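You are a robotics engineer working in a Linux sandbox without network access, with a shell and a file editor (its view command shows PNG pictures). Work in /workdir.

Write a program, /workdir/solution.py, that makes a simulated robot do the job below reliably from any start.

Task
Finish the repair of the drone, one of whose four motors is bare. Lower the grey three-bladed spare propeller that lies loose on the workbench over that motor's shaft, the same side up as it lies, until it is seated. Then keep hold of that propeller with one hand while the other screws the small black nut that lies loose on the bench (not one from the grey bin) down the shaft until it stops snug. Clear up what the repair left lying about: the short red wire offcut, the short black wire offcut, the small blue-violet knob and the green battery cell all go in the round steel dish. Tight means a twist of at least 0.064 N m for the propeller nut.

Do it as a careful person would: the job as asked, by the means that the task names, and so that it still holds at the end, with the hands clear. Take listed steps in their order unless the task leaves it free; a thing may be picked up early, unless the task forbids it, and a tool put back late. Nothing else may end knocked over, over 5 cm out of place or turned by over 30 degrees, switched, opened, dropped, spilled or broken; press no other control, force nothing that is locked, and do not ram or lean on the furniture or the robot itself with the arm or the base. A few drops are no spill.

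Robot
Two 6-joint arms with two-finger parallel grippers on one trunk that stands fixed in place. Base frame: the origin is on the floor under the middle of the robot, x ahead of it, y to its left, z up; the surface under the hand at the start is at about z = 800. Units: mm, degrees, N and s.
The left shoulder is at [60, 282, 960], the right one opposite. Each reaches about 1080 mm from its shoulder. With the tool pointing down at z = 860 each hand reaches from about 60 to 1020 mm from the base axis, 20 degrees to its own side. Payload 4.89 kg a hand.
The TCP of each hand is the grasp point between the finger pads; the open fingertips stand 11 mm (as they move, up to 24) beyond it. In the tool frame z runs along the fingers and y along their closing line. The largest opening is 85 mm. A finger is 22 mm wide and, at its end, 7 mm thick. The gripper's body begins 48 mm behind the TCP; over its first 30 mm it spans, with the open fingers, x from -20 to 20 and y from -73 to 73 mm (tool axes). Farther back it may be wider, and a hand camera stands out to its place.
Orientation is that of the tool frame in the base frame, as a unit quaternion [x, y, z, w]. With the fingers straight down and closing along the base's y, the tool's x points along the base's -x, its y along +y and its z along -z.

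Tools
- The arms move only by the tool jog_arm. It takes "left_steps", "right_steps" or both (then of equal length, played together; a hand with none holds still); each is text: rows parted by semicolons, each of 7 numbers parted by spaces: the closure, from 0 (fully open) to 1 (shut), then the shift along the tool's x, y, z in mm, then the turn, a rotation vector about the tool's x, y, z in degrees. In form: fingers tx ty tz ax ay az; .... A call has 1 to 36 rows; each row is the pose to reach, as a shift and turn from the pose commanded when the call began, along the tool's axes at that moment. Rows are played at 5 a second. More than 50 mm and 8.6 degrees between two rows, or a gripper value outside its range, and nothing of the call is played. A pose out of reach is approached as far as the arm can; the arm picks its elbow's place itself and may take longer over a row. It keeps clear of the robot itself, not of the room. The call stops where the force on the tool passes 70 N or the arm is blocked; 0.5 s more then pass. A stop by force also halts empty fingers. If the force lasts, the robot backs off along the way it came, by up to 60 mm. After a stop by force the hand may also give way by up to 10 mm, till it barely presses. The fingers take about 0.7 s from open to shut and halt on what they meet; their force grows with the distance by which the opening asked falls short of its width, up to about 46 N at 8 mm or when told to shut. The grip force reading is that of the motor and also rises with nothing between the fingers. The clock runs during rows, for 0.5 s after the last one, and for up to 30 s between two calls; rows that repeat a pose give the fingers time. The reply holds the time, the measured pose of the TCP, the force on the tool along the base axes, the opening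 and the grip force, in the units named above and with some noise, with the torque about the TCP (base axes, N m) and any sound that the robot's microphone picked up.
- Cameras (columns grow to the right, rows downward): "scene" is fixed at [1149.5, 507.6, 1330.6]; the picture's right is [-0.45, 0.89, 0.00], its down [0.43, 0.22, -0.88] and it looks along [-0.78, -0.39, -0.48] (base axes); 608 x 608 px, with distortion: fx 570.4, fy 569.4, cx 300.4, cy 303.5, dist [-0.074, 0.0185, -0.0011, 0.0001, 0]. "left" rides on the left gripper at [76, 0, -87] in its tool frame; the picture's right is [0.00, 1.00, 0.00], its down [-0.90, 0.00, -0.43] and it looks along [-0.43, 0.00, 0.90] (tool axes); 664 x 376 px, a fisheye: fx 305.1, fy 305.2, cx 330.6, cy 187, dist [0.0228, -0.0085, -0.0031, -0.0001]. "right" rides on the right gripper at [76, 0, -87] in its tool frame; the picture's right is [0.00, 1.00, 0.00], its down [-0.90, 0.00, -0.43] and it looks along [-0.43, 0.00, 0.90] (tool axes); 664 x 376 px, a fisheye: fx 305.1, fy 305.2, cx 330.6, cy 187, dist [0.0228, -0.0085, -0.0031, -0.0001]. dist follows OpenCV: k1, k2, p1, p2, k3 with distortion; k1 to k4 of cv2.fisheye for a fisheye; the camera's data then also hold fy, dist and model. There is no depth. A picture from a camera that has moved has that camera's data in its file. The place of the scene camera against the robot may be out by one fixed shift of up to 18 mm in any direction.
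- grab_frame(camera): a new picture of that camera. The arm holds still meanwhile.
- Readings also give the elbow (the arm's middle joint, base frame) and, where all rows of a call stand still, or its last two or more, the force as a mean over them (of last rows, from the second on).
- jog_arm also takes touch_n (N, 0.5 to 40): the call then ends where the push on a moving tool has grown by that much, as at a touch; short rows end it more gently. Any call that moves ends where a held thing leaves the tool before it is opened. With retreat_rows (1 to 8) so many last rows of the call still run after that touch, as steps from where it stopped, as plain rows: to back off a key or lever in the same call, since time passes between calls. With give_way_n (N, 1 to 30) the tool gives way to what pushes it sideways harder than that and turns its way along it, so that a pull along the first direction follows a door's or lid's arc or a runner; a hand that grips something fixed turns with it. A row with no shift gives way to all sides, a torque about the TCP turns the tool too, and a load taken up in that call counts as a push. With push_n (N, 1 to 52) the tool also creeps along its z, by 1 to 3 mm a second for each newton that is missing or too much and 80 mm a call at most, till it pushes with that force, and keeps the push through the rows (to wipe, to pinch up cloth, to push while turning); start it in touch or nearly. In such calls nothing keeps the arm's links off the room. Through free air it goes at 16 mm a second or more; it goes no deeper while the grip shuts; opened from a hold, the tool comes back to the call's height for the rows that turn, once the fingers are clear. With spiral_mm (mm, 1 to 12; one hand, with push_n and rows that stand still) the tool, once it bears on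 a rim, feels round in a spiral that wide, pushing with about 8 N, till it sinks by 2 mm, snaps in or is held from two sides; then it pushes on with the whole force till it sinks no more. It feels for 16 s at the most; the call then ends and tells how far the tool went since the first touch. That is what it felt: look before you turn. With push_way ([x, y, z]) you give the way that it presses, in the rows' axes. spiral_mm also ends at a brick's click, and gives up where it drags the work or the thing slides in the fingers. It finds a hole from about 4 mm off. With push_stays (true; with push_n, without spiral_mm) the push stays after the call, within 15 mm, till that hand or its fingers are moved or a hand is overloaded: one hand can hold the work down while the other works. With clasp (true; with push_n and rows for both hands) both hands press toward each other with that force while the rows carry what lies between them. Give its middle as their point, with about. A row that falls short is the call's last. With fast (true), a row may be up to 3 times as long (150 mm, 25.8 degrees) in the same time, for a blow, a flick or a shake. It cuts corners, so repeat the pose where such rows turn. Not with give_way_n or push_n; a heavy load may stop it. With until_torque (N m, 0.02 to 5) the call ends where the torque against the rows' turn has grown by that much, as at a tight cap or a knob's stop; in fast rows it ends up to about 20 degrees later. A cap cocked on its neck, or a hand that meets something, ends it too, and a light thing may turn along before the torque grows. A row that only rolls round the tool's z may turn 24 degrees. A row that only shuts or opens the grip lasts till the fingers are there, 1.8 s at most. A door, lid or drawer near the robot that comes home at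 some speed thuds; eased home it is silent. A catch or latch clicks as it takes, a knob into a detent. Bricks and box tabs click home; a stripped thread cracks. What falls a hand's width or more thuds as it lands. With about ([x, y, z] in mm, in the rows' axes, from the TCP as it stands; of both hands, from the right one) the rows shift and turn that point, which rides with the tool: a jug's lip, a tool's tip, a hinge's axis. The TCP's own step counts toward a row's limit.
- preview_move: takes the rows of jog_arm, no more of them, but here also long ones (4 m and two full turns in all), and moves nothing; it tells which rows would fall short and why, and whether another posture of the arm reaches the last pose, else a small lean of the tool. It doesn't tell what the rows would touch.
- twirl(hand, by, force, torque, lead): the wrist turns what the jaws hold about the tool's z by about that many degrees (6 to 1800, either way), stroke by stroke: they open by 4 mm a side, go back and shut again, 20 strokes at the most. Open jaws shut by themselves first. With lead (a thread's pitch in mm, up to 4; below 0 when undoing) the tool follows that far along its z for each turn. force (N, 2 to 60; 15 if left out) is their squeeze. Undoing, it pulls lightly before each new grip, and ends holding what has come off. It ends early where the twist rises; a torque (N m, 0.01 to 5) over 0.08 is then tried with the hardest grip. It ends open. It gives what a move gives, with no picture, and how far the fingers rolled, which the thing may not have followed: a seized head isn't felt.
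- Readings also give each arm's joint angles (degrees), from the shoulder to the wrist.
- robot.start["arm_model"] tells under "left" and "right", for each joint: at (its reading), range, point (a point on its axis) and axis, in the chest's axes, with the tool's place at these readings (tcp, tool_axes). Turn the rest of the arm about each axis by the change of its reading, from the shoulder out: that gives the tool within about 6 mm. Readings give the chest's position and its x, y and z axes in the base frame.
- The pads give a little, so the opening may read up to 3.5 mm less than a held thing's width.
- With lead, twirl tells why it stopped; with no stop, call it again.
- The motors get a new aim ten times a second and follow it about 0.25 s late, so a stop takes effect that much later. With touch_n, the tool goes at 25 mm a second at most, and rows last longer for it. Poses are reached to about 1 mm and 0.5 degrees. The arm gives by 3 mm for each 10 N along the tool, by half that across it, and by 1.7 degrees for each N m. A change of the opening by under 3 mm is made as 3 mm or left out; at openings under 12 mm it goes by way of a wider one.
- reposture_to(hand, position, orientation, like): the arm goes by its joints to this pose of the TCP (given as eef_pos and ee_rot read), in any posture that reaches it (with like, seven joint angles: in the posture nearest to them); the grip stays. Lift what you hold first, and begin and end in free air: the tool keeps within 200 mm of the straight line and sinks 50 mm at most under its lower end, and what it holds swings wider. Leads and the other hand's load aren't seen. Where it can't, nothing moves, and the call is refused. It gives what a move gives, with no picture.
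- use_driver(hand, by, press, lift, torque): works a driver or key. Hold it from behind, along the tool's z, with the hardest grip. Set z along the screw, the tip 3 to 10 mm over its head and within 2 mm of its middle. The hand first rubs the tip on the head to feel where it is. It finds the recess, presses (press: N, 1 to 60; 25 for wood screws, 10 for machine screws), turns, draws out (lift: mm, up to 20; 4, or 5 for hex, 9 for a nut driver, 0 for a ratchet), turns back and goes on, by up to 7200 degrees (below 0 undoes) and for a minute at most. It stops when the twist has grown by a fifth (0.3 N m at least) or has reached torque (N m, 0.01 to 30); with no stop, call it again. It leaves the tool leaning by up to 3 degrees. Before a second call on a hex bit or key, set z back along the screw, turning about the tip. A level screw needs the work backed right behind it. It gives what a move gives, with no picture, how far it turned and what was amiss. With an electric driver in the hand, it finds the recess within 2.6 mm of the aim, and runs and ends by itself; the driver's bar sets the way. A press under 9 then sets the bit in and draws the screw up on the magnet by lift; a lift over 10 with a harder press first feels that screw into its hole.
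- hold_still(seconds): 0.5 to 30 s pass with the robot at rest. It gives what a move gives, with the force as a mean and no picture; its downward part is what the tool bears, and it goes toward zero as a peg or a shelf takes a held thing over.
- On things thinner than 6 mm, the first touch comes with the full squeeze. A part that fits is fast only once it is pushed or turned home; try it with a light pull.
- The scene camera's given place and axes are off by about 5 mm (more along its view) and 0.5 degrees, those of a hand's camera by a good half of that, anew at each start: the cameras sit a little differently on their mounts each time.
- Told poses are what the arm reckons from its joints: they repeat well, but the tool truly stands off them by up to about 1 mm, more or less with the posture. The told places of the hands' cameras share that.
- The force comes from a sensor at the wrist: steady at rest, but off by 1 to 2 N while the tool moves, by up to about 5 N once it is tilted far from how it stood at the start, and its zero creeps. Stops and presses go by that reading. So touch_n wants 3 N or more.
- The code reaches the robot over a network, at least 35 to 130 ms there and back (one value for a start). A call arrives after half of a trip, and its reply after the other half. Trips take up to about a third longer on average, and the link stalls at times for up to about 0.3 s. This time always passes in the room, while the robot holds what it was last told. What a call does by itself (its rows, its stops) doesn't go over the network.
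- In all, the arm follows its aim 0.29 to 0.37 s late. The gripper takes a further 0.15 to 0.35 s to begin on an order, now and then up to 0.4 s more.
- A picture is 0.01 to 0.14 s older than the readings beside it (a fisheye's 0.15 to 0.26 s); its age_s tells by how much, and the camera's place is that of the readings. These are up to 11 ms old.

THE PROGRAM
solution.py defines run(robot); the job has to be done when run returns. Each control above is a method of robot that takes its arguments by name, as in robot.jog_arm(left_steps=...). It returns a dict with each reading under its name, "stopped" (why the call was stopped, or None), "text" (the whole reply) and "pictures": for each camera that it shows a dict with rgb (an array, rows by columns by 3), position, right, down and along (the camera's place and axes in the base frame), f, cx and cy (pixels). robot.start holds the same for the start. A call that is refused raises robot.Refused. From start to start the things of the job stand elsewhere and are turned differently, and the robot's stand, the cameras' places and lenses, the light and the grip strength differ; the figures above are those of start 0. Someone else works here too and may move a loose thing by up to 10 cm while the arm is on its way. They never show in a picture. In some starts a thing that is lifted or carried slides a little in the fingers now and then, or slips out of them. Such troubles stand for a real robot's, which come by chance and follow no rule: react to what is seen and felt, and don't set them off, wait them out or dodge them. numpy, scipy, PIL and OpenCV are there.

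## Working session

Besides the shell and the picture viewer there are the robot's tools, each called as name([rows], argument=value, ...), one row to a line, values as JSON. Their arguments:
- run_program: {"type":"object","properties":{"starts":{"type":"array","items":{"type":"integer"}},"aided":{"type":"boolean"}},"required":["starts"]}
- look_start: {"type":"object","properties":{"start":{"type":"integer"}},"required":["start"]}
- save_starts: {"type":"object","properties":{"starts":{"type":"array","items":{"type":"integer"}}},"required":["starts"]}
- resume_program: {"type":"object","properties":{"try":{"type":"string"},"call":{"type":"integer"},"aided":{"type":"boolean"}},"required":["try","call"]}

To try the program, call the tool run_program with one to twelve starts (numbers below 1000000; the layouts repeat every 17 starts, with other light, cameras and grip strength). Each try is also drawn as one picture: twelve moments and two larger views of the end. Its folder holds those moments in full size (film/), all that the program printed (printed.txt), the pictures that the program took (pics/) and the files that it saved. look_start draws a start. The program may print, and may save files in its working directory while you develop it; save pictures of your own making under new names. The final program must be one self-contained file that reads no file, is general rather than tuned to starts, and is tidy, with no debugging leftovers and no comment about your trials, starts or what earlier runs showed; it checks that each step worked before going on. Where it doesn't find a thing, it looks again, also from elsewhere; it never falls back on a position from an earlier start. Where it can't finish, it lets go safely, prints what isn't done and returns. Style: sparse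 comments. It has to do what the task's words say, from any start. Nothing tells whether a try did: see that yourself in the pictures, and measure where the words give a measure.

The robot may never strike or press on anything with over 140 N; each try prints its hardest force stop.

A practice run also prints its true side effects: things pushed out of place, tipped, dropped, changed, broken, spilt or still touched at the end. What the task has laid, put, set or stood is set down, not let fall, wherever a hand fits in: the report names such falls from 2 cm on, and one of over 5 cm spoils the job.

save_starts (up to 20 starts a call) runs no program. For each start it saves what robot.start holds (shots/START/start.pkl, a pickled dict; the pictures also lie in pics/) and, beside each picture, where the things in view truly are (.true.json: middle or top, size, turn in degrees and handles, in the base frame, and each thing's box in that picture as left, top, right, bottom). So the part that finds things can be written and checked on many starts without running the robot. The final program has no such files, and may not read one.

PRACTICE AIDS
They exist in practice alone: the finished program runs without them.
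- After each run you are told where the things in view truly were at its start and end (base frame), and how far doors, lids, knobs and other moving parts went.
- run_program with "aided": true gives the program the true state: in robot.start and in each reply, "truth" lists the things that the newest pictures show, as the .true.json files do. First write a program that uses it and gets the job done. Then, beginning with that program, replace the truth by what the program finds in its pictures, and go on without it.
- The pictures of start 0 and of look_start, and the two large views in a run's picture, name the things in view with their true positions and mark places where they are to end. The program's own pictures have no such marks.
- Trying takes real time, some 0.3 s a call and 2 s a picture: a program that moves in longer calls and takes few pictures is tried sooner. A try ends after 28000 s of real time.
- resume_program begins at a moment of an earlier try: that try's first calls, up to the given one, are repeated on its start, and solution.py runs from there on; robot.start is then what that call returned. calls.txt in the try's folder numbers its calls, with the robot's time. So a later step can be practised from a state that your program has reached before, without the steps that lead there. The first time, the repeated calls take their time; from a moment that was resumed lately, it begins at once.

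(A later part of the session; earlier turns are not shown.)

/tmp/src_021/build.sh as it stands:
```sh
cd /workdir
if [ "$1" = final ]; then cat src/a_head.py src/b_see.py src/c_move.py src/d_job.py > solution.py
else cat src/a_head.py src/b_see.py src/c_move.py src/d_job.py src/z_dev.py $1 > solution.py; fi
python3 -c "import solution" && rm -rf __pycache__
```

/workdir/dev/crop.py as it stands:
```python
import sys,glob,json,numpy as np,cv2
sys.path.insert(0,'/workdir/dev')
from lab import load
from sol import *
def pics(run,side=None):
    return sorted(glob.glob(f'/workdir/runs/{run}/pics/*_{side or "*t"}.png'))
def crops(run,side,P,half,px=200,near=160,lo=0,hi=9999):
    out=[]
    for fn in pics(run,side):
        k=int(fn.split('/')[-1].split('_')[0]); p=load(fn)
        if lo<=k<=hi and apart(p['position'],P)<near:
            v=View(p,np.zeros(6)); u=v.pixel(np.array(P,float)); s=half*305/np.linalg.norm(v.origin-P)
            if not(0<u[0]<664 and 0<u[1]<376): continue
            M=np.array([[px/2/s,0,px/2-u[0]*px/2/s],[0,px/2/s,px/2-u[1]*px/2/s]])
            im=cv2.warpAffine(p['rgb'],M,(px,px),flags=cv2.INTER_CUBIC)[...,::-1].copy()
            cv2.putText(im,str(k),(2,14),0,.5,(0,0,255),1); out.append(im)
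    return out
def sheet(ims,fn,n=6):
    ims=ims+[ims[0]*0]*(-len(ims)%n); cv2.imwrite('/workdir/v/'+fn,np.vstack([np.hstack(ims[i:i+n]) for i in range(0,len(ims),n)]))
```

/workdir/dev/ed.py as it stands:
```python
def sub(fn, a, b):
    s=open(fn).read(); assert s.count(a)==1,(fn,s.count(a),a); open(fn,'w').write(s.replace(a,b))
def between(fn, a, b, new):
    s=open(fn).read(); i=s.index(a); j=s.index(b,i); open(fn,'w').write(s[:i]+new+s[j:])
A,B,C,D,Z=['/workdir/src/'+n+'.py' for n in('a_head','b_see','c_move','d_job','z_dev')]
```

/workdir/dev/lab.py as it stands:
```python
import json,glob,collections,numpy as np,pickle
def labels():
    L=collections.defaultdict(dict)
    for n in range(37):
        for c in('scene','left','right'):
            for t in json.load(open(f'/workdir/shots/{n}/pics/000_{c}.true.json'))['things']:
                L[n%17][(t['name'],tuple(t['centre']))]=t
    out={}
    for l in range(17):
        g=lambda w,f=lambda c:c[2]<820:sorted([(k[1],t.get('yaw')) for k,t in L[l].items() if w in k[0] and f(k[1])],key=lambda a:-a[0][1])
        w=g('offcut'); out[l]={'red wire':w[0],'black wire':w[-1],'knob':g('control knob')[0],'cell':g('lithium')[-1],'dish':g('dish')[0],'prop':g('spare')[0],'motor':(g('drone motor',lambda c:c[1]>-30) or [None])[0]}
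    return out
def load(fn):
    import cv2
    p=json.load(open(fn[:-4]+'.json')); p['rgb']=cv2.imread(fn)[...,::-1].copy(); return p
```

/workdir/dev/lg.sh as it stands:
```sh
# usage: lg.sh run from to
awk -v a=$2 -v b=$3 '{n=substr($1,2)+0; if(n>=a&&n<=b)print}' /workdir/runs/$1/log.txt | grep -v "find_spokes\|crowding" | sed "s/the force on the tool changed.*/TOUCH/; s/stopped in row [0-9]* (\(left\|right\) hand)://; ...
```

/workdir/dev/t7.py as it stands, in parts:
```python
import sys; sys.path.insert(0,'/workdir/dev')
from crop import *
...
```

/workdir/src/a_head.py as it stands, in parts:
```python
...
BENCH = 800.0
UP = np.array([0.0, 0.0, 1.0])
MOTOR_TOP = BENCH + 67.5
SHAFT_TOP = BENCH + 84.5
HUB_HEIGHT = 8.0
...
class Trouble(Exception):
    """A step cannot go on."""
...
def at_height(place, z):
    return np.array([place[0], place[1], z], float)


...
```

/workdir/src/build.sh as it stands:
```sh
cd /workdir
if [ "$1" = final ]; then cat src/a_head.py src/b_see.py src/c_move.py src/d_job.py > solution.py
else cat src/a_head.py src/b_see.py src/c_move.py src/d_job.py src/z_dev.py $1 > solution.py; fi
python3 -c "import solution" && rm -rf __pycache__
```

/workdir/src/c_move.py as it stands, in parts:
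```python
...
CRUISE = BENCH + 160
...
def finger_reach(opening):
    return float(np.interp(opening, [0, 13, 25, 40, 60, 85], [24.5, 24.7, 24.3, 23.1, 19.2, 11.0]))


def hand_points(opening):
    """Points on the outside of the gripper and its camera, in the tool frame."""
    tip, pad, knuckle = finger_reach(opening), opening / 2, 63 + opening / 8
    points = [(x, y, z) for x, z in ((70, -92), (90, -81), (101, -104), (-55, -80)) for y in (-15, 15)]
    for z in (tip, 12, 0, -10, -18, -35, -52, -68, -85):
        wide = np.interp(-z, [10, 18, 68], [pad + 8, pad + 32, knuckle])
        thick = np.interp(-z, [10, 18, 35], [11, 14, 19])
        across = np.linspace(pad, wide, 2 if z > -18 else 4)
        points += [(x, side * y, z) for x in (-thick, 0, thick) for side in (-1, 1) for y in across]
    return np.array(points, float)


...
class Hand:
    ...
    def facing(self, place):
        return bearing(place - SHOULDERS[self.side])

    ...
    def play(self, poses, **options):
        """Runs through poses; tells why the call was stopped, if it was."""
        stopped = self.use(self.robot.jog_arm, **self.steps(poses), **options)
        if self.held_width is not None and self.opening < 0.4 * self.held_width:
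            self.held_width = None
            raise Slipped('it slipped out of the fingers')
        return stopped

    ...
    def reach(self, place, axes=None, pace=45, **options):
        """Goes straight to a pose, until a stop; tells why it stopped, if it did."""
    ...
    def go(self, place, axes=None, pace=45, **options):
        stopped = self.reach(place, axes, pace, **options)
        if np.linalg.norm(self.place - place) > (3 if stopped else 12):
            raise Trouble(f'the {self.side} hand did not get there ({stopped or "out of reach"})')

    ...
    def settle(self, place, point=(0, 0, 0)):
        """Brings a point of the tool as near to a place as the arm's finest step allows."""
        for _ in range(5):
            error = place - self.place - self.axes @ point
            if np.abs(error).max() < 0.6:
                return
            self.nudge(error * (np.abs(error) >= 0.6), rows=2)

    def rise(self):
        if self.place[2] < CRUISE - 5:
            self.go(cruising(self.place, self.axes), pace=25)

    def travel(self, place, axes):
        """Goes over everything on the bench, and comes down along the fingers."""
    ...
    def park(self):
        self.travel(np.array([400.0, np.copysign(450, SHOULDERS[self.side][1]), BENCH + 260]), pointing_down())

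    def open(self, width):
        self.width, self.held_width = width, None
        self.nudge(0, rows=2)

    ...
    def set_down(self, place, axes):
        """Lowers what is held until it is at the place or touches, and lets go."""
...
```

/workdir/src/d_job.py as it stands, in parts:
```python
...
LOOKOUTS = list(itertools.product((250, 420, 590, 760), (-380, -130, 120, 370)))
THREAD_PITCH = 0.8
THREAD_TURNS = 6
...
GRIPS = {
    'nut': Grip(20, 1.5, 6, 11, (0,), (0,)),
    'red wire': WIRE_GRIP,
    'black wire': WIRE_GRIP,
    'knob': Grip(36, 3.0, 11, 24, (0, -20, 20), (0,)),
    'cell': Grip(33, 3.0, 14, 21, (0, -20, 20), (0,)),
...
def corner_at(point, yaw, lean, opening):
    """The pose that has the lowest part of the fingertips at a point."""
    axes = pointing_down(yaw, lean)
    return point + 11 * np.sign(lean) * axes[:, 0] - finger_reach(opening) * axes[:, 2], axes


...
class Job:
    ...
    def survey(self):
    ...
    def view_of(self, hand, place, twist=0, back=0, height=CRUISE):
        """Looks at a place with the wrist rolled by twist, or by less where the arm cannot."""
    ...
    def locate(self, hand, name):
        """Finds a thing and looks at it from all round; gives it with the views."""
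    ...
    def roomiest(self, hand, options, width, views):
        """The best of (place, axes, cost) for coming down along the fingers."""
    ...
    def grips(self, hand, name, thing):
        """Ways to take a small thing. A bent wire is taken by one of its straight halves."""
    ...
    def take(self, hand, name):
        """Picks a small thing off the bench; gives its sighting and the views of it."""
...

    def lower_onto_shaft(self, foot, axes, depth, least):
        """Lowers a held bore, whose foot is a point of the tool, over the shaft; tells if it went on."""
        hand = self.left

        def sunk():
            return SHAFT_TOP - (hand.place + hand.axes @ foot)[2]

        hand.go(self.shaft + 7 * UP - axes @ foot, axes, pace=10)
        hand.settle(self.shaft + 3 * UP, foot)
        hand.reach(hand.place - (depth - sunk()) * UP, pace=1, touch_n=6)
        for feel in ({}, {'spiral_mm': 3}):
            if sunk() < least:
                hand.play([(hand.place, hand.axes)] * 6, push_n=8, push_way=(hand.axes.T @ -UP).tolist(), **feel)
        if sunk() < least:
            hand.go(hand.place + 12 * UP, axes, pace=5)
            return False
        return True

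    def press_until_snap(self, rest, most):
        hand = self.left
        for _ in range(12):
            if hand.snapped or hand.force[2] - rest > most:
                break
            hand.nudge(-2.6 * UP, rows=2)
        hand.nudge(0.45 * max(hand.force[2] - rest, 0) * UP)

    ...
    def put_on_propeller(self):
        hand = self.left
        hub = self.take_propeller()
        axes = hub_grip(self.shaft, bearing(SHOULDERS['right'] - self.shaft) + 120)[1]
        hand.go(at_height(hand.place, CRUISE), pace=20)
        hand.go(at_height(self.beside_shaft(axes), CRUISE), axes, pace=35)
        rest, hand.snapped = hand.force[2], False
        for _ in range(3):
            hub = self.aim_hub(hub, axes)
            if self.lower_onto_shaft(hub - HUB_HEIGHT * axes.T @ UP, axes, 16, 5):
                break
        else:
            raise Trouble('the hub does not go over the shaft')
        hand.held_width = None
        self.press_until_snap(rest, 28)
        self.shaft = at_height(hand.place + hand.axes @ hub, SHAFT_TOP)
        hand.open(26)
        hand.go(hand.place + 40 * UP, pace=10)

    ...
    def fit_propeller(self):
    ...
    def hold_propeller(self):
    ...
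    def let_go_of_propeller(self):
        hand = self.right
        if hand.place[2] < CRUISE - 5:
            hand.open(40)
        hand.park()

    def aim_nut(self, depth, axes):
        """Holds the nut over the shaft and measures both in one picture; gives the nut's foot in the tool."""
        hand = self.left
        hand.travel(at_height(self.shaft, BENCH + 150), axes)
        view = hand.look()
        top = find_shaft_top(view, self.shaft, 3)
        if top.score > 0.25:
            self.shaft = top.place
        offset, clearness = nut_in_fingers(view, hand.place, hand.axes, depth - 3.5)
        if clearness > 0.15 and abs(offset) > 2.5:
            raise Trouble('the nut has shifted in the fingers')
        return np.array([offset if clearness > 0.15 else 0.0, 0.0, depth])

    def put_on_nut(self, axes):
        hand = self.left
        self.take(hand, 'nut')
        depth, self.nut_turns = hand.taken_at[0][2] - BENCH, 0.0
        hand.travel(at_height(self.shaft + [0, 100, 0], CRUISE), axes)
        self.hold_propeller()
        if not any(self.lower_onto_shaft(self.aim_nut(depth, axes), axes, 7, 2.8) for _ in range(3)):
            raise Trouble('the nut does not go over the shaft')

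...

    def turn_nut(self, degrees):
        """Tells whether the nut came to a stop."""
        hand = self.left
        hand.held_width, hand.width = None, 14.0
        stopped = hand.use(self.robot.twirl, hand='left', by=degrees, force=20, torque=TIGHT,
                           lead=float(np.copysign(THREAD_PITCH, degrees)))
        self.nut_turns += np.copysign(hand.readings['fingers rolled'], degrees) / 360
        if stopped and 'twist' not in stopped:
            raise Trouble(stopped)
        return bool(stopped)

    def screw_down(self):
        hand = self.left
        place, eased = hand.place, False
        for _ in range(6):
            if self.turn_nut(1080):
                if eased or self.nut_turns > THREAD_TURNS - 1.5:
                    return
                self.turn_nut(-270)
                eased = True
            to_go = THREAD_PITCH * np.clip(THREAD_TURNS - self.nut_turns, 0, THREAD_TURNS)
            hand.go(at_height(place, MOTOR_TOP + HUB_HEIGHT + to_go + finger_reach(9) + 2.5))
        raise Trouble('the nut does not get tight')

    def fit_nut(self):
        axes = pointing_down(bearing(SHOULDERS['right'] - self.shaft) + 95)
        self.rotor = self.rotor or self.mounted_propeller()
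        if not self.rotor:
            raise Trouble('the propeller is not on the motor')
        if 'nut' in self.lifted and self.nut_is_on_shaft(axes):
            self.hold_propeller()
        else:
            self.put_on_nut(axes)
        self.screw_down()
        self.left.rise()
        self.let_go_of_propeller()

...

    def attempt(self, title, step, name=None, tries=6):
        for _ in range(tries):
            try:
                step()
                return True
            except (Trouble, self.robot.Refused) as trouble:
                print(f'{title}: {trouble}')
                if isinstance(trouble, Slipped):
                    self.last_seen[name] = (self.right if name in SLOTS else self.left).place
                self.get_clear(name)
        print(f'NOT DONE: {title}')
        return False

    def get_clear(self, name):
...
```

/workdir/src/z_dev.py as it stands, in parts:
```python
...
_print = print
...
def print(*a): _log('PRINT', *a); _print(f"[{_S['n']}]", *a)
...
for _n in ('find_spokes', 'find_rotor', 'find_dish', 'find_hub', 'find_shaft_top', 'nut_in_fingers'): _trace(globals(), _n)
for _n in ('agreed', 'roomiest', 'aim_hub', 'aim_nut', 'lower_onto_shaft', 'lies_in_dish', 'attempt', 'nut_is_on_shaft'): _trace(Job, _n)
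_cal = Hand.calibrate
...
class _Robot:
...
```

View /workdir/v/a.png

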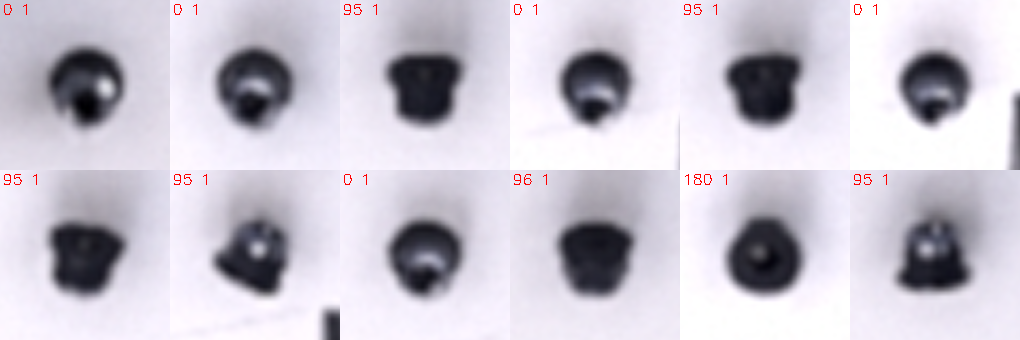

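```bash
cd /workdir; for s in 4 9; do echo == $s; grep -h "left the tool\|slipped\|attempt (put\|agreed\|TRUTH.*\(offcut\|cell\|knob\)" runs/021_start$s/log.txt | awk '{n=substr($1,2)+0; if(n>105)print}' | sed 's/stopped in row/row/; s/the commanded.*//' | cut -c1-150; done
```

```text
== 4
[116 381s] agreed (dish) -> S([ 379.6  -343.52  830.  ] a0 s3.00)
[124 393s] agreed (red wire) -> S([390.63 -63.56 802.3 ] a76 s3.00)
[134 413s]   r  [492.9, -213.3, 871.2] F [-0.7, -0.3, -0.8] op 0.0 heard: thud row 8 (right hand): the held thing left the tool; 
[134 413s] PRINT put the red wire in the dish: it slipped out of the fingers
[137 417s] TRUTH [('re offcut', 460, -125, 802, 31.0, 180)]
[146 431s] agreed (red wire) -> S([ 458.68 -125.14  802.3 ] a31 s3.00)
[155 449s]   r  [463.7, -263.9, 871.6] F [-0.7, 0.1, -0.9] op 0.0 row 7 (right hand): the held thing left the tool; 
[155 449s] PRINT put the red wire in the dish: it slipped out of the fingers
[158 453s] TRUTH [('re offcut', 544, -180, 802, -166.0, 0)]
[167 467s] agreed (red wire) -> S([ 542.33 -180.13  802.3 ] a15 s3.00)
[177 486s] TRUTH [('re offcut', 370, -319, 850, -79.0, 1)]
[183 495s] TRUTH [('re offcut', 371, -319, 816, -79.0, 0)]
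[183 495s] attempt (put the red wire in the dish,red wire) -> True
[190 507s] agreed (black wire) -> S([ 483.41 -211.77  802.3 ] a79 s3.00)
[202 530s] TRUTH [('re offcut', 370, -366, 851, -101.0, 0)]
[208 539s] TRUTH [('re offcut', 371, -365, 816, -102.0, 0)]
[208 539s] attempt (put the black wire in the dish,black wire) -> True
[215 550s] agreed (knob) -> S([ 417.71 -185.72  809.  ] a-21 s3.00)
[226 569s] TRUTH [('trol knob', 352, -343, 856, 167.0, 0)]
[232 578s] TRUTH [('trol knob', 351, -344, 824, 166.0, 0)]
[232 578s] attempt (put the knob in the dish,knob) -> True
[239 589s] agreed (cell) -> S([322.63 -94.07 809.  ] a73 s3.00)
[248 606s]   r  [420.5, -205.3, 874.3] F [-0.9, -0.2, -0.6] op 0.0 row 7 (right hand): the held thing left the tool; 
[248 606s] PRINT put the cell in the dish: it slipped out of the fingers
[251 610s] TRUTH [('hium cell', 421, -176, 809, 169.0, 179)]
[260 624s] agreed (cell) -> S([ 420.05 -176.15  809.  ] a79 s3.00)
[271 644s] TRUTH [('hium cell', 401, -344, 858, 180.0, 175)]
[277 653s] TRUTH [('hium cell', 402, -344, 823, -180.0, 176)]
[277 653s] attempt (put the cell in the dish,cell) -> True
== 9
[108 250s] agreed (nut) -> S([520.22 -50.03 802.  ] a26 s3.00)
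[145 474s] agreed (dish) -> S([ 433.12 -299.21  830.  ] a0 s3.00)
[152 487s] agreed (red wire) -> S([446.06 -61.89 802.3 ] a14 s3.00)
[161 507s]   r  [426.1, -290.0, 871.9] F [1.0, 0.4, 0.0] op 0.0 row 15 (right hand): the held thing left the tool; 
[161 507s] PRINT put the red wire in the dish: it slipped out of the fingers
[164 511s] TRUTH [('re offcut', 420, -254, 816, -172.0, 180)]
[164 511s] attempt (put the red wire in the dish,red wire) -> True
[171 523s] agreed (black wire) -> S([486.19 -96.95 802.3 ] a-15 s3.00)
[181 543s] TRUTH [('re offcut', 423, -323, 851, -101.0, 1)]
[187 553s] TRUTH [('re offcut', 423, -323, 816, -102.0, 0)]
[187 553s] attempt (put the black wire in the dish,black wire) -> True
[194 564s] agreed (knob) -> S([ 454.6  -179.51  809.  ] a31 s3.00)
[205 584s] TRUTH [('trol knob', 402, -299, 858, -173.0, 0)]
[211 593s] TRUTH [('trol knob', 403, -299, 824, -172.0, 0)]
[211 593s] attempt (put the knob in the dish,knob) -> True
[218 603s] agreed (cell) -> S([ 394.42 -114.38  809.  ] a17 s3.00)
[227 622s]   r  [427.9, -217.1, 875.5] F [0.3, 0.9, -0.5] op 0.0 row 8 (right hand): the held thing left the tool; 
[227 622s] PRINT put the cell in the dish: it slipped out of the fingers
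[230 625s] TRUTH [('hium cell', 422, -195, 809, -115.0, 32)]
[239 639s] agreed (cell) -> S([ 422.82 -195.11  809.  ] a-25 s3.00)
[249 658s] TRUTH [('hium cell', 455, -298, 858, 180.0, 33)]
[255 667s] TRUTH [('hium cell', 455, -298, 823, -180.0, 34)]
[255 667s] attempt (put the cell in the dish,cell) -> True
```

```bash
cd /workdir; cat > /tmp/e.py <<'EOF'
import sys; sys.path.insert(0,'/workdir/dev')
from ed import *
sub(C,'''for y in (-15, 15)]
''','''for y in (-15, 15)]
    points += [(-50, y, z) for y in (-30, 30) for z in (-130, -180, -230)]
''')
between(D,"    def lower_onto_shaft(","    def press_until_snap(",'''    def lower_onto_shaft(self, foot, axes, depth, least):
        """Lowers a held bore, whose foot is a point of the tool, over the shaft; gives how far it sank, or 0."""
        hand = self.left

        def sunk():
            return SHAFT_TOP - (hand.place + hand.axes @ foot)[2]

        hand.go(self.shaft + 7 * UP - axes @ foot, axes, pace=10)
        hand.settle(self.shaft + 3 * UP, foot)
        hand.reach(hand.place - (depth - sunk()) * UP, pace=1, touch_n=6)
        for feel in ({}, {'spiral_mm': 3}):
            if sunk() < least:
                hand.play([(hand.place, hand.axes)] * 6, push_n=8, push_way=(hand.axes.T @ -UP).tolist(), **feel)
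        if sunk() < least:
            hand.go(hand.place + 12 * UP, pace=5)
            return 0
        self.shaft = at_height(hand.place + hand.axes @ foot, SHAFT_TOP)
        return sunk()

''')
sub(D,'''        self.shaft = at_height(hand.place + hand.axes @ hub, SHAFT_TOP)
''','')
sub(D,"abs(offset) > 2.5:","abs(offset) > 5:")
between(D,"    def put_on_nut(","    def turn_nut(",'''    def nut_lies_on_side(self):
        """Feels how tall the nut stands on the bench."""
        hand = self.left
        nut, views = self.locate(hand, 'nut')
        place, axes = self.roomiest(hand, self.grips(hand, 'nut', nut), GRIPS['nut'].width, views)
        hand.width = 0.0
        hand.travel(place + 15 * UP, axes)
        hand.reach(place + 4 * UP, pace=1, touch_n=4)
        return hand.place[2] - finger_reach(0) > BENCH + NUT_HEIGHT + 1.5

    def tip_nut_over(self):
        """Lets the held nut down on open bench at a steep lean, so that it comes to lie another way."""
        hand = self.left
        spots = [np.array([x, y, BENCH + 1]) for x in range(360, 561, 40) for y in range(20, 421, 40)]
        options = [(*corner_at(point, hand.facing(point) + twist, 60, 9), 0)
                   for point in spots for twist in (-90, -45, 0, 45, 90)]
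        hand.rise()
        place, axes = self.roomiest(hand, options, 60, self.overviews)
        hand.travel(at_height(place, CRUISE), axes)
        hand.go(place + 25 * UP, axes, pace=15)
        hand.set_down(place, axes)
        self.last_seen['nut'] = place + finger_reach(9) * axes[:, 2]
        hand.go(at_height(place, CRUISE), pace=15)

    def put_on_nut(self, axes):
        hand = self.left
        for _ in range(8):
            if 'nut' not in self.lifted or not self.nut_lies_on_side():
                break
            self.take(hand, 'nut')
            self.tip_nut_over()
        self.take(hand, 'nut')
        depth, self.nut_turns = hand.taken_at[0][2] - BENCH, 0.0
        hand.travel(at_height(self.shaft + [0, 100, 0], CRUISE), axes)
        self.hold_propeller()
        for _ in range(3):
            sunk = self.lower_onto_shaft(self.aim_nut(depth, axes), axes, 8.5, 2.8)
            if sunk > 7:
                hand.rise()
                self.let_go_of_propeller()
                self.tip_nut_over()
                raise Trouble('it was upside down and passed the thread')
            if sunk:
                return
        raise Trouble('the nut does not go over the shaft')

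    def nut_level(self, turns):
        """The TCP's place for gripping the nut after so many turns."""
        to_go = THREAD_PITCH * np.clip(THREAD_TURNS - turns, 0, THREAD_TURNS)
        return at_height(self.shaft, MOTOR_TOP + HUB_HEIGHT + to_go + GRIPS['nut'].tips + finger_reach(9))

    def nut_is_on_shaft(self, axes):
        hand = self.left
        hand.width = 20
        hand.travel(self.shaft + (finger_reach(9) + 6) * UP, axes)
        hand.go(self.nut_level(THREAD_TURNS - 1), axes, pace=2, touch_n=6)
        hand.open(0)
        width = hand.opening
        hand.open(16)
        return width > 6.5

''')
between(D,"    def screw_down(","    def fit_nut(",'''    def screw_down(self):
        hand, eased = self.left, False
        hand.open(16)
        for _ in range(6):
            hand.settle(self.nut_level(self.nut_turns))
            if self.turn_nut(1080):
                if eased or self.nut_turns > THREAD_TURNS - 1.5:
                    return
                self.turn_nut(-270)
                eased = True
        raise Trouble('the nut does not get tight')

''')
sub(D,"        hand.held_width, hand.width = None, 14.0\n","")
sub(D,"THREAD_PITCH = 0.8","NUT_HEIGHT = 7.0\nTHREAD_PITCH = 0.8")
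sub(D,"def attempt(self, title, step, name=None, tries=6)","def attempt(self, title, step, name=None, tries=8)")
sub(Z,"'nut_is_on_shaft')","'nut_is_on_shaft', 'nut_lies_on_side')")
EOF
python3 /tmp/e.py; cat > dev/e19.py <<'EOF'

def run(robot):
    job = Job(_Robot(robot)); hand = job.left
    job.survey(); job.fit_propeller()
    def tilt():
        job.view_of(hand, job.last_seen['nut'])
        t = [q for q in robot.grab_frame(camera='left')['truth'] if q['name'] == 'propeller nut' and q['centre'][2] < 820]
        return t[0]['tilt']
    job.take(hand, 'nut'); job.tip_nut_over()
    for k in range(14):
        t = tilt(); s = job.nut_lies_on_side(); z = hand.place[2] - 824.5; t2 = tilt()
        _print('tilt', t, 'side', s, round(z, 1), 'then', t2)
        if t2 > 170 and k > 3: break
        try: job.take(hand, 'nut'); job.tip_nut_over()
        except Trouble as e: _print(e); job.last_seen['nut'] = hand.place; job.get_clear('nut')
    job.attempt('nut', job.fit_nut, 'nut'); hand.park()
EOF
sh src/build.sh dev/e19.py
```

```text
(no output)
```

run_program(starts=[16,9], aided=true)

```text
start 16: the program ran to its end; ended at 1717 s after 1312 calls; force stops 0; side effects: none; picture: runs/028_start16/film.png
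truly, at the start (base frame, mm): drone motor middle [752.0, 77.0, 859.0], turned to 0.0 degrees (shut 0.0, open 360.0); clockwise spare propeller middle [467.0, 433.0, 805.0], turned -83.0 degrees; lithium cell middle [410.0, -88.0, 809.0], turned -166.0 degrees; steel parts dish middle [444.0, -211.0, 815.0], turned 95.0 degrees; control knob middle [532.0, -61.0, 810.0], turned 159.0 degrees; wire offcut middle [470.0, 26.0, 802.0], turned 161.0 degrees; wire offcut middle [580.0, 9.0, 802.0], turned 168.0 degrees; deep kit box catch middle [635.0, -254.0, 854.0], turned to 90.0 degrees (shut 0.0, open 90.0); servo plug middle [616.0, -338.0, 857.0], turned 167.0 degrees; deep kit box catch middle [601.0, -335.0, 854.0], turned to 90.0 degrees (shut 0.0, open 90.0); joystick module middle [662.0, -294.0, 851.0], turned 67.0 degrees; thumb stick middle [675.0, -300.0, 851.0], turned to -0.0 degrees (shut -25.0, open 25.0); servo lead middle [663.0, -386.0, 863.0]; buzzer middle [706.0, -286.0, 846.0], turned 170.0 degrees; servo horn middle [687.0, -391.0, 866.0], turned to -0.0 degrees (shut -90.0, open 90.0); relay middle [705.0, -328.0, 846.0], turned 170.0 degrees
truly, at the end (base frame, mm): drone motor middle [752.0, 77.0, 859.0], turned to 2.2 degrees (shut 0.0, open 360.0); clockwise spare propeller middle [769.0, 77.0, 873.0], turned 66.0 degrees; lithium cell middle [410.0, -88.0, 809.0], turned -166.0 degrees; steel parts dish middle [444.0, -211.0, 815.0], turned 95.0 degrees; control knob middle [532.0, -61.0, 810.0], turned 159.0 degrees; wire offcut middle [470.0, 26.0, 802.0], turned 161.0 degrees; wire offcut middle [580.0, 9.0, 802.0], turned 168.0 degrees; voltage knob middle [483.0, -678.0, 884.0], turned to 0.0 degrees (shut 0.0, open 270.0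); supply power button middle [540.0, -596.0, 829.0], slid to -0.0 (shut 0.0, open 3.0); deep kit box catch middle [601.0, -335.0, 854.0], turned to 90.0 degrees (shut 0.0, open 90.0); output button middle [521.0, -629.0, 829.0], slid to -0.0 (shut 0.0, open 3.0); servo lead middle [663.0, -386.0, 863.0]; marker pen middle [330.0, -660.0, 809.0], turned -100.0 degrees; bench power supply middle [561.0, -670.0, 864.0], turned -120.0 degrees; throttle stick middle [676.0, 456.0, 858.0], turned to -28.0 degrees (shut -28.0, open 28.0); masking tape middle [490.0, 220.0, 812.0], turned 180.0 degrees
truly, parts that move: drone motor turns from 0 (shut) to 360 (open) degrees: 0 at the start, 0 to 2.8 on the way, 2.2 at the end; deep kit box catch turns from 0 (shut) to 90 (open) degrees: 90 at the start, 90 to 90 on the way, 90 at the end; deep kit box catch turns from 0 (shut) to 90 (open) degrees: 90 at the start, 90 to 90 on the way, 90 at the end; thumb stick turns from -25 (shut) to 25 (open) degrees: -0 at the start, -0 to -0 on the way, -0 at the end; servo horn turns from -90 (shut) to 90 (open) degrees: -0 at the start, -0 to -0 on the way, -0 at the end; voltage knob turns from 0 (shut) to 270 (open) degrees: 0 at the start, 0 to 0 on the way, 0 at the end; pitch stick turns from -28 (shut) to 28 (open) degrees: 0 at the start, 0 to 0 on the way, 0 at the end; supply power button slides from 0 (shut) to 3 (open) mm: -0 at the start, -0 to -0 on the way, -0 at the end
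tilt 0 side False 6.4 then 0
tilt 0 side False 6.6 then 0
tilt 0 side False 6.5 then 0
tilt 0 side False 6.6 then 0
tilt 95 side False 8.4 then 95
tilt 95 side False 8.4 then 95
tilt 0 side False 6.5 then 0
tilt 95 side True 8.7 then 95
tilt 95 side False 8.3 then 95
tilt 0 side False 6.4 then 0
tilt 0 side False 6.4 then 0
tilt 95 side False 8.4 then 95
tilt 95 side False 8.2 then 95
tilt 0 side False 6.5 then 0
[862] nut: it was upside down and passed the thread
[931] nut: the jaws are shut, and hold nothing
[997] nut: it is nowhere to be seen
[1054] nut: it is nowhere to be seen
[1111] nut: it is nowhere to be seen
[1168] nut: it is nowhere to be seen
[1225] nut: it is nowhere to be seen
[1282] nut: it is nowhere to be seen
[1283] NOT DONE: nut

start 9: the program crashed; ended at 1120 s after 956 calls; force stops 0; side effects: nut fr tipped; picture: runs/028_start9/film.png
truly, at the start (base frame, mm): drone motor middle [702.0, -23.0, 859.0], turned to 0.0 degrees (shut 0.0, open 360.0); clockwise spare propeller middle [348.0, 300.0, 805.0], turned -59.0 degrees; lithium cell middle [393.0, -114.0, 809.0], turned -74.0 degrees; steel parts dish middle [432.0, -298.0, 815.0], turned 149.0 degrees; control knob middle [453.0, -179.0, 810.0], turned -148.0 degrees; wire offcut middle [445.0, -61.0, 802.0], turned -166.0 degrees; wire offcut middle [484.0, -96.0, 802.0], turned 165.0 degrees; propeller nut middle [651.0, -210.0, 879.0], turned 180.0 degrees; anticlockwise propeller middle [642.0, -197.0, 873.0], turned 180.0 degrees; deep kit box catch middle [585.0, -354.0, 854.0], turned to 90.0 degrees (shut 0.0, open 90.0); pitch stick middle [638.0, 264.0, 861.0], turned to 0.0 degrees (shut -28.0, open 28.0); drone motor middle [651.0, -210.0, 859.0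], turned to -0.0 degrees (shut 0.0, open 360.0); joystick module middle [612.0, -394.0, 851.0], turned 67.0 degrees; glass fuse middle [546.0, 200.0, 802.0], turned -90.0 degrees; masking tape middle [440.0, 120.0, 812.0], turned 180.0 degrees; deep kit box catch middle [551.0, -435.0, 854.0], turned to 90.0 degrees (shut 0.0, open 90.0)
truly, at the end (base frame, mm): 
truly, parts that move: drone motor turns from 0 (shut) to 360 (open) degrees: 0 at the start, -1.2 to 0 on the way, -1.2 at the end; deep kit box catch turns from 0 (shut) to 90 (open) degrees: 90 at the start, 90 to 90 on the way, 90 at the end; pitch stick turns from -28 (shut) to 28 (open) degrees: 0 at the start, 0 to 0 on the way, 0 at the end; drone motor turns from 0 (shut) to 360 (open) degrees: -0 at the start, -0 to -0 on the way, 0 at the end; deep kit box catch turns from 0 (shut) to 90 (open) degrees: 90 at the start, 90 to 90 on the way, 90 at the end; drone motor turns from 0 (shut) to 360 (open) degrees: 0 at the start, -79.6 to 0 on the way, -79.6 at the end; servo horn turns from -90 (shut) to 90 (open) degrees: -0 at the start, -0 to -0 on the way, -0 at the end; thumb stick turns from -25 (shut) to 25 (open) degrees: -0 at the start, -0 to -0 on the way, -0 at the end
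tilt 0 side False 6.5 then 0
tilt 95 side True 8.6 then 95
it slipped out of the fingers
tilt 0 side False 6.4 then 0
tilt 0 side False 6.6 then 0
tilt 0 side False 6.8 then 0
tilt 95 side True 8.6 then 95
tilt 95 side False 8.5 then 95
tilt 95 side True 8.8 then 95
tilt 0 side False 6.4 then 0
tilt 0 side False 6.4 then 0
tilt 0 side False 6.6 then 0
tilt 95 side True 8.6 then 95
tilt 95 side False 8.4 then 95
Traceback (most recent call last):
  File "solution.py", line 1216, in run
    t = tilt(); s = job.nut_lies_on_side(); z = hand.place[2] - 824.5; t2 = tilt()
                                                                            ~~~~^^
  File "solution.py", line 1213, in tilt
    return t[0]['tilt']
           ~^^^
IndexError: list index out of range
```

```bash
cd /workdir; sh dev/lg.sh 028_start16 846 872 170 | grep -v "find_\|preview"; echo ...; sh dev/lg.sh 028_start16 895 940 170 | grep -v "find_\|preview"; echo; echo == 9; grep -v "crowding\|preview" runs/028_start9/log.txt | tail -12 | cut -c1-200; grep "TRUTH" runs/028_start9/log.txt | grep "'propeller'" | cut -c1-200
```

```text
[846 1227s]   l  [750.2, 82.2, 917.3] F [1.0, 0.1, -0.5] op 7.1
[847 1228s]   l  [750.0, 82.1, 912.2] F [0.6, 0.1, -0.3] op 7.1
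[848 1229s]   l  [749.9, 82.0, 913.3] F [0.7, 0.1, 0.0] op 7.1
[849 1232s]   l t6 [750.1, 81.8, 908.3] F [0.7, 0.2, 1.0] op 7.1  TOUCH
[850 1234s]   l {'push_n': 8} [750.3, 81.5, 907.9] F [0.1, 0.2, 7.3] op 7.1
[851 1239s]   l {'push_n': 8, 'spiral_mm': 3} [746.9, 85.0, 901.0] F [0.9, 0.4, 0.9] op 6.8 the left tool went since the first touch: [-3.5, 3.4, -7.0]  it sank and bears
[851 1239s] lower_onto_shaft () -> 9.01
[853 1243s]   r  [689.0, 43.8, 873.6] F [1.3, 2.8, -0.5] op 40.0
[856 1248s] roomiest () -> ([415.5   63.25 822.85],yaw12/lean60)
[858 1254s]   l  [415.9, 62.9, 847.9] F [0.6, -0.7, 1.5] op 6.8
[859 1255s]   l t7 [415.0, 63.5, 829.1] F [0.8, -1.0, 1.4] op 6.8
[860 1257s]   l t5 [416.3, 63.5, 822.7] F [1.0, -0.8, 1.4] op 6.8
[861 1259s]   l  [416.3, 63.5, 822.7] F [0.9, -1.0, 1.6] op 14.3
[862 1262s] PRINT nut: it was upside down and passed the thread
[871 1274s]   l  [753.1, 78.8, 915.1] F [0.6, 0.4, -0.3] op 20.1
[872 1277s]   l t6 [752.6, 78.5, 902.4] F [1.0, 0.0, -0.3] op 20.1
...
[901 1315s] agreed (nut) -> S([426.92  54.06 802.  ] a23 s3.00)
[902 1315s] roomiest () -> ([426.92  54.06 826.09],yaw-92/lean0)
[904 1321s]   l  [426.9, 53.7, 876.3] F [0.7, 0.2, -0.4] op 20.1
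[906 1324s]   l t8 [427.1, 53.9, 834.4] F [0.6, 0.1, -0.1] op 20.1
[907 1325s]   l t8 [426.4, 54.3, 829.7] F [0.3, -0.1, -0.3] op 20.1
[908 1327s]   l t6 [426.2, 54.3, 825.6] F [0.6, 0.2, -0.2] op 20.1
[909 1329s]   l  [426.2, 54.3, 825.6] F [0.8, 0.4, -0.1] op 10.5
[910 1331s]   l  [426.9, 53.8, 871.2] F [0.7, 0.1, -1.0] op 10.5
[914 1340s]   r  [666.2, 23.4, 898.6] F [0.6, 2.8, -0.8] op 40.0
[915 1343s]   r  [687.7, 45.4, 873.4] F [0.6, 3.2, -0.5] op 40.0
[916 1345s]   r  [687.8, 45.4, 873.4] F [0.4, 3.2, -0.7] op 15.5
[919 1347s] TRUTH [('propeller', 769, 77, 873, 66.0, 0), ('eller nut', 754, 76, 929, 27.0, 95)]
[919 1347s] nut_in_fingers () -> (-2.70,0.63)
[919 1347s] aim_nut () -> [-2.7  0.  25.6]
[920 1349s]   l  [751.4, 81.7, 917.0] F [0.5, -0.1, -0.4] op 10.5
[921 1350s]   l  [750.9, 80.8, 913.4] F [0.7, 0.0, -0.3] op 10.5
[922 1353s]   l t6 [751.2, 80.5, 908.9] F [0.9, -0.1, 1.3] op 10.5  TOUCH
[923 1355s]   l {'push_n': 8} [751.7, 80.2, 908.5] F [1.1, -1.1, 7.5] op 10.5
[924 1364s]   l {'push_n': 8, 'spiral_mm': 3} [757.1, 88.2, 907.2] F [-1.3, 1.3, 6.3] op 10.5 the left tool went since the first touch: [5.6, 8.0, -1.2]
[924 1364s] lower_onto_shaft () -> 2.90
[925 1366s]   l  [757.2, 88.2, 907.8] F [-0.3, 0.2, 2.1] op 16.1
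[926 1367s]   l  [758.3, 86.8, 907.7] F [-2.9, 4.7, 10.4] op 16.4
[927 1368s]   l  [758.7, 86.4, 907.6] F [-4.0, 5.6, 13.0] op 16.4
[928 1370s]   l  [758.5, 86.4, 907.5] F [-4.4, 5.1, 16.4] op 16.4
[929 1371s]   l  [758.5, 86.3, 907.4] F [-6.5, 7.2, 18.9] op 16.4
[930 1372s]   l  [758.3, 86.2, 907.4] F [-7.3, 7.4, 20.6] op 16.7
[931 1375s]   l twirl [756.2, 87.2, 906.0] F [0.5, -0.1, -0.7] op 0.0 fingers rolled: 0.0 strokes: 0 stopped: the jaws are shut, and hold nothing
[931 1375s] PRINT nut: the jaws are shut, and hold nothing
[933 1378s]   r  [687.5, 45.3, 873.5] F [0.4, 3.0, -1.2] op 40.0
[938 1386s] TRUTH [('propeller', 768, 77, 873, 66.0, 0), ('eller nut', 766, 81, 870, -22.0, 180)]

== 9
[886 1076s]   l  [484.8, 25.2, 871.3] F [0.8, 0.0, 0.5] op 6.6
[901 1078s] roomiest () -> ([471.62   6.56 822.85],yaw-122/lean60)
[903 1086s]   l  [470.8, 6.8, 847.4] F [1.4, -1.1, 2.7] op 6.6
[904 1087s]   l {'touch_n': 7} [471.6, 6.1, 829.5] F [1.1, -0.5, 2.9] op 6.6
[905 1089s]   l {'touch_n': 5} [471.9, 6.3, 822.9] F [1.5, -0.4, 2.4] op 6.6
[906 1091s]   l  [472.0, 6.4, 822.8] F [1.5, -0.8, 2.5] op 14.3
[910 1096s] TRUTH [('eller nut', 477, 24, 803, 13.0, 180)]
[920 1106s] agreed (nut) -> S([477.14  24.57 802.  ] a33 s3.00)
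[921 1106s] roomiest () -> ([477.14  24.57 826.09],yaw-107/lean0)
[923 1112s]   l  [477.0, 24.2, 841.2] F [1.2, -0.1, 1.0] op 0.0
[924 1115s]   l {'touch_n': 4} [477.7, 25.0, 831.2] F [0.8, 0.2, 1.8] op 0.0 stopped in row 13 (left hand): the force on the tool changed by as much as was asked; the commanded pose now lies on the ro
[924 1115s] nut_lies_on_side () -> False
[3 4s] TRUTH [('propeller', 348, 300, 805, -59.0, 0), ('hium cell', 393, -114, 809, -74.0, 0), ('arts dish', 432, -298, 815, 149.0, 0), ('trol knob', 453, -179, 810, -148.0, 0), ('re offcut', 445, -61
[8 12s] TRUTH [('eller nut', 651, -210, 879, 180.0, 0), ('propeller', 642, -197, 873, 180.0, 0)]
[66 114s] TRUTH [('propeller', 716, 23, 897, 68.0, 3)]
[82 141s] TRUTH [('propeller', 716, -22, 873, 68.0, 0), ('eller nut', 650, -210, 879, -180.0, 0), ('propeller', 641, -197, 873, -180.0, 0)]
```

```bash
cd /workdir; tail -8 runs/028_start9/calls.txt; ls runs/028_start9/film | tr '\n' ' '; python3 - <<'EOF'
import sys; sys.path.insert(0,'/workdir/dev')
from crop import *
fs=pics('028_start9','left')[-3:]
for f in fs: p=load(f); print(f,p['position'],p['along'])
cv2.imwrite('/workdir/v/a.png',np.hstack([cv2.resize(cv2.imread(f),(498,282)) for f in fs[-2:]]))
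EOF
grep -n "slipped" -B6 -A8 runs/028_start9/log.txt | grep -v "crowding\|preview" | cut -c1-170
```

```text
949 1109.7 s jog_arm
950 1112.2 s jog_arm
951 1115.4 s jog_arm
952 1115.4 s preview_move
953 1117.6 s jog_arm
954 1119.7 s jog_arm
955 1119.8 s grab_frame
956 1119.8 s grab_frame
00_0s.png 01_39s.png 02_86s.png 03_128s.png 04_183s.png 05_256s.png 06_391s.png 07_541s.png 08_707s.png 09_827s.png 10_970s.png 11_1120s.png /workdir/runs/028_start9/pics/993_left.png [418.6, 64.9, 1047.9] [0.3633, -0.2251, -0.904]
/workdir/runs/028_start9/pics/994_left.png [418.6, 64.9, 1047.9] [0.3633, -0.2251, -0.904]
/workdir/runs/028_start9/pics/997_left.png [417.7, 63.7, 1046.8] [0.3708, -0.216, -0.9032]
```

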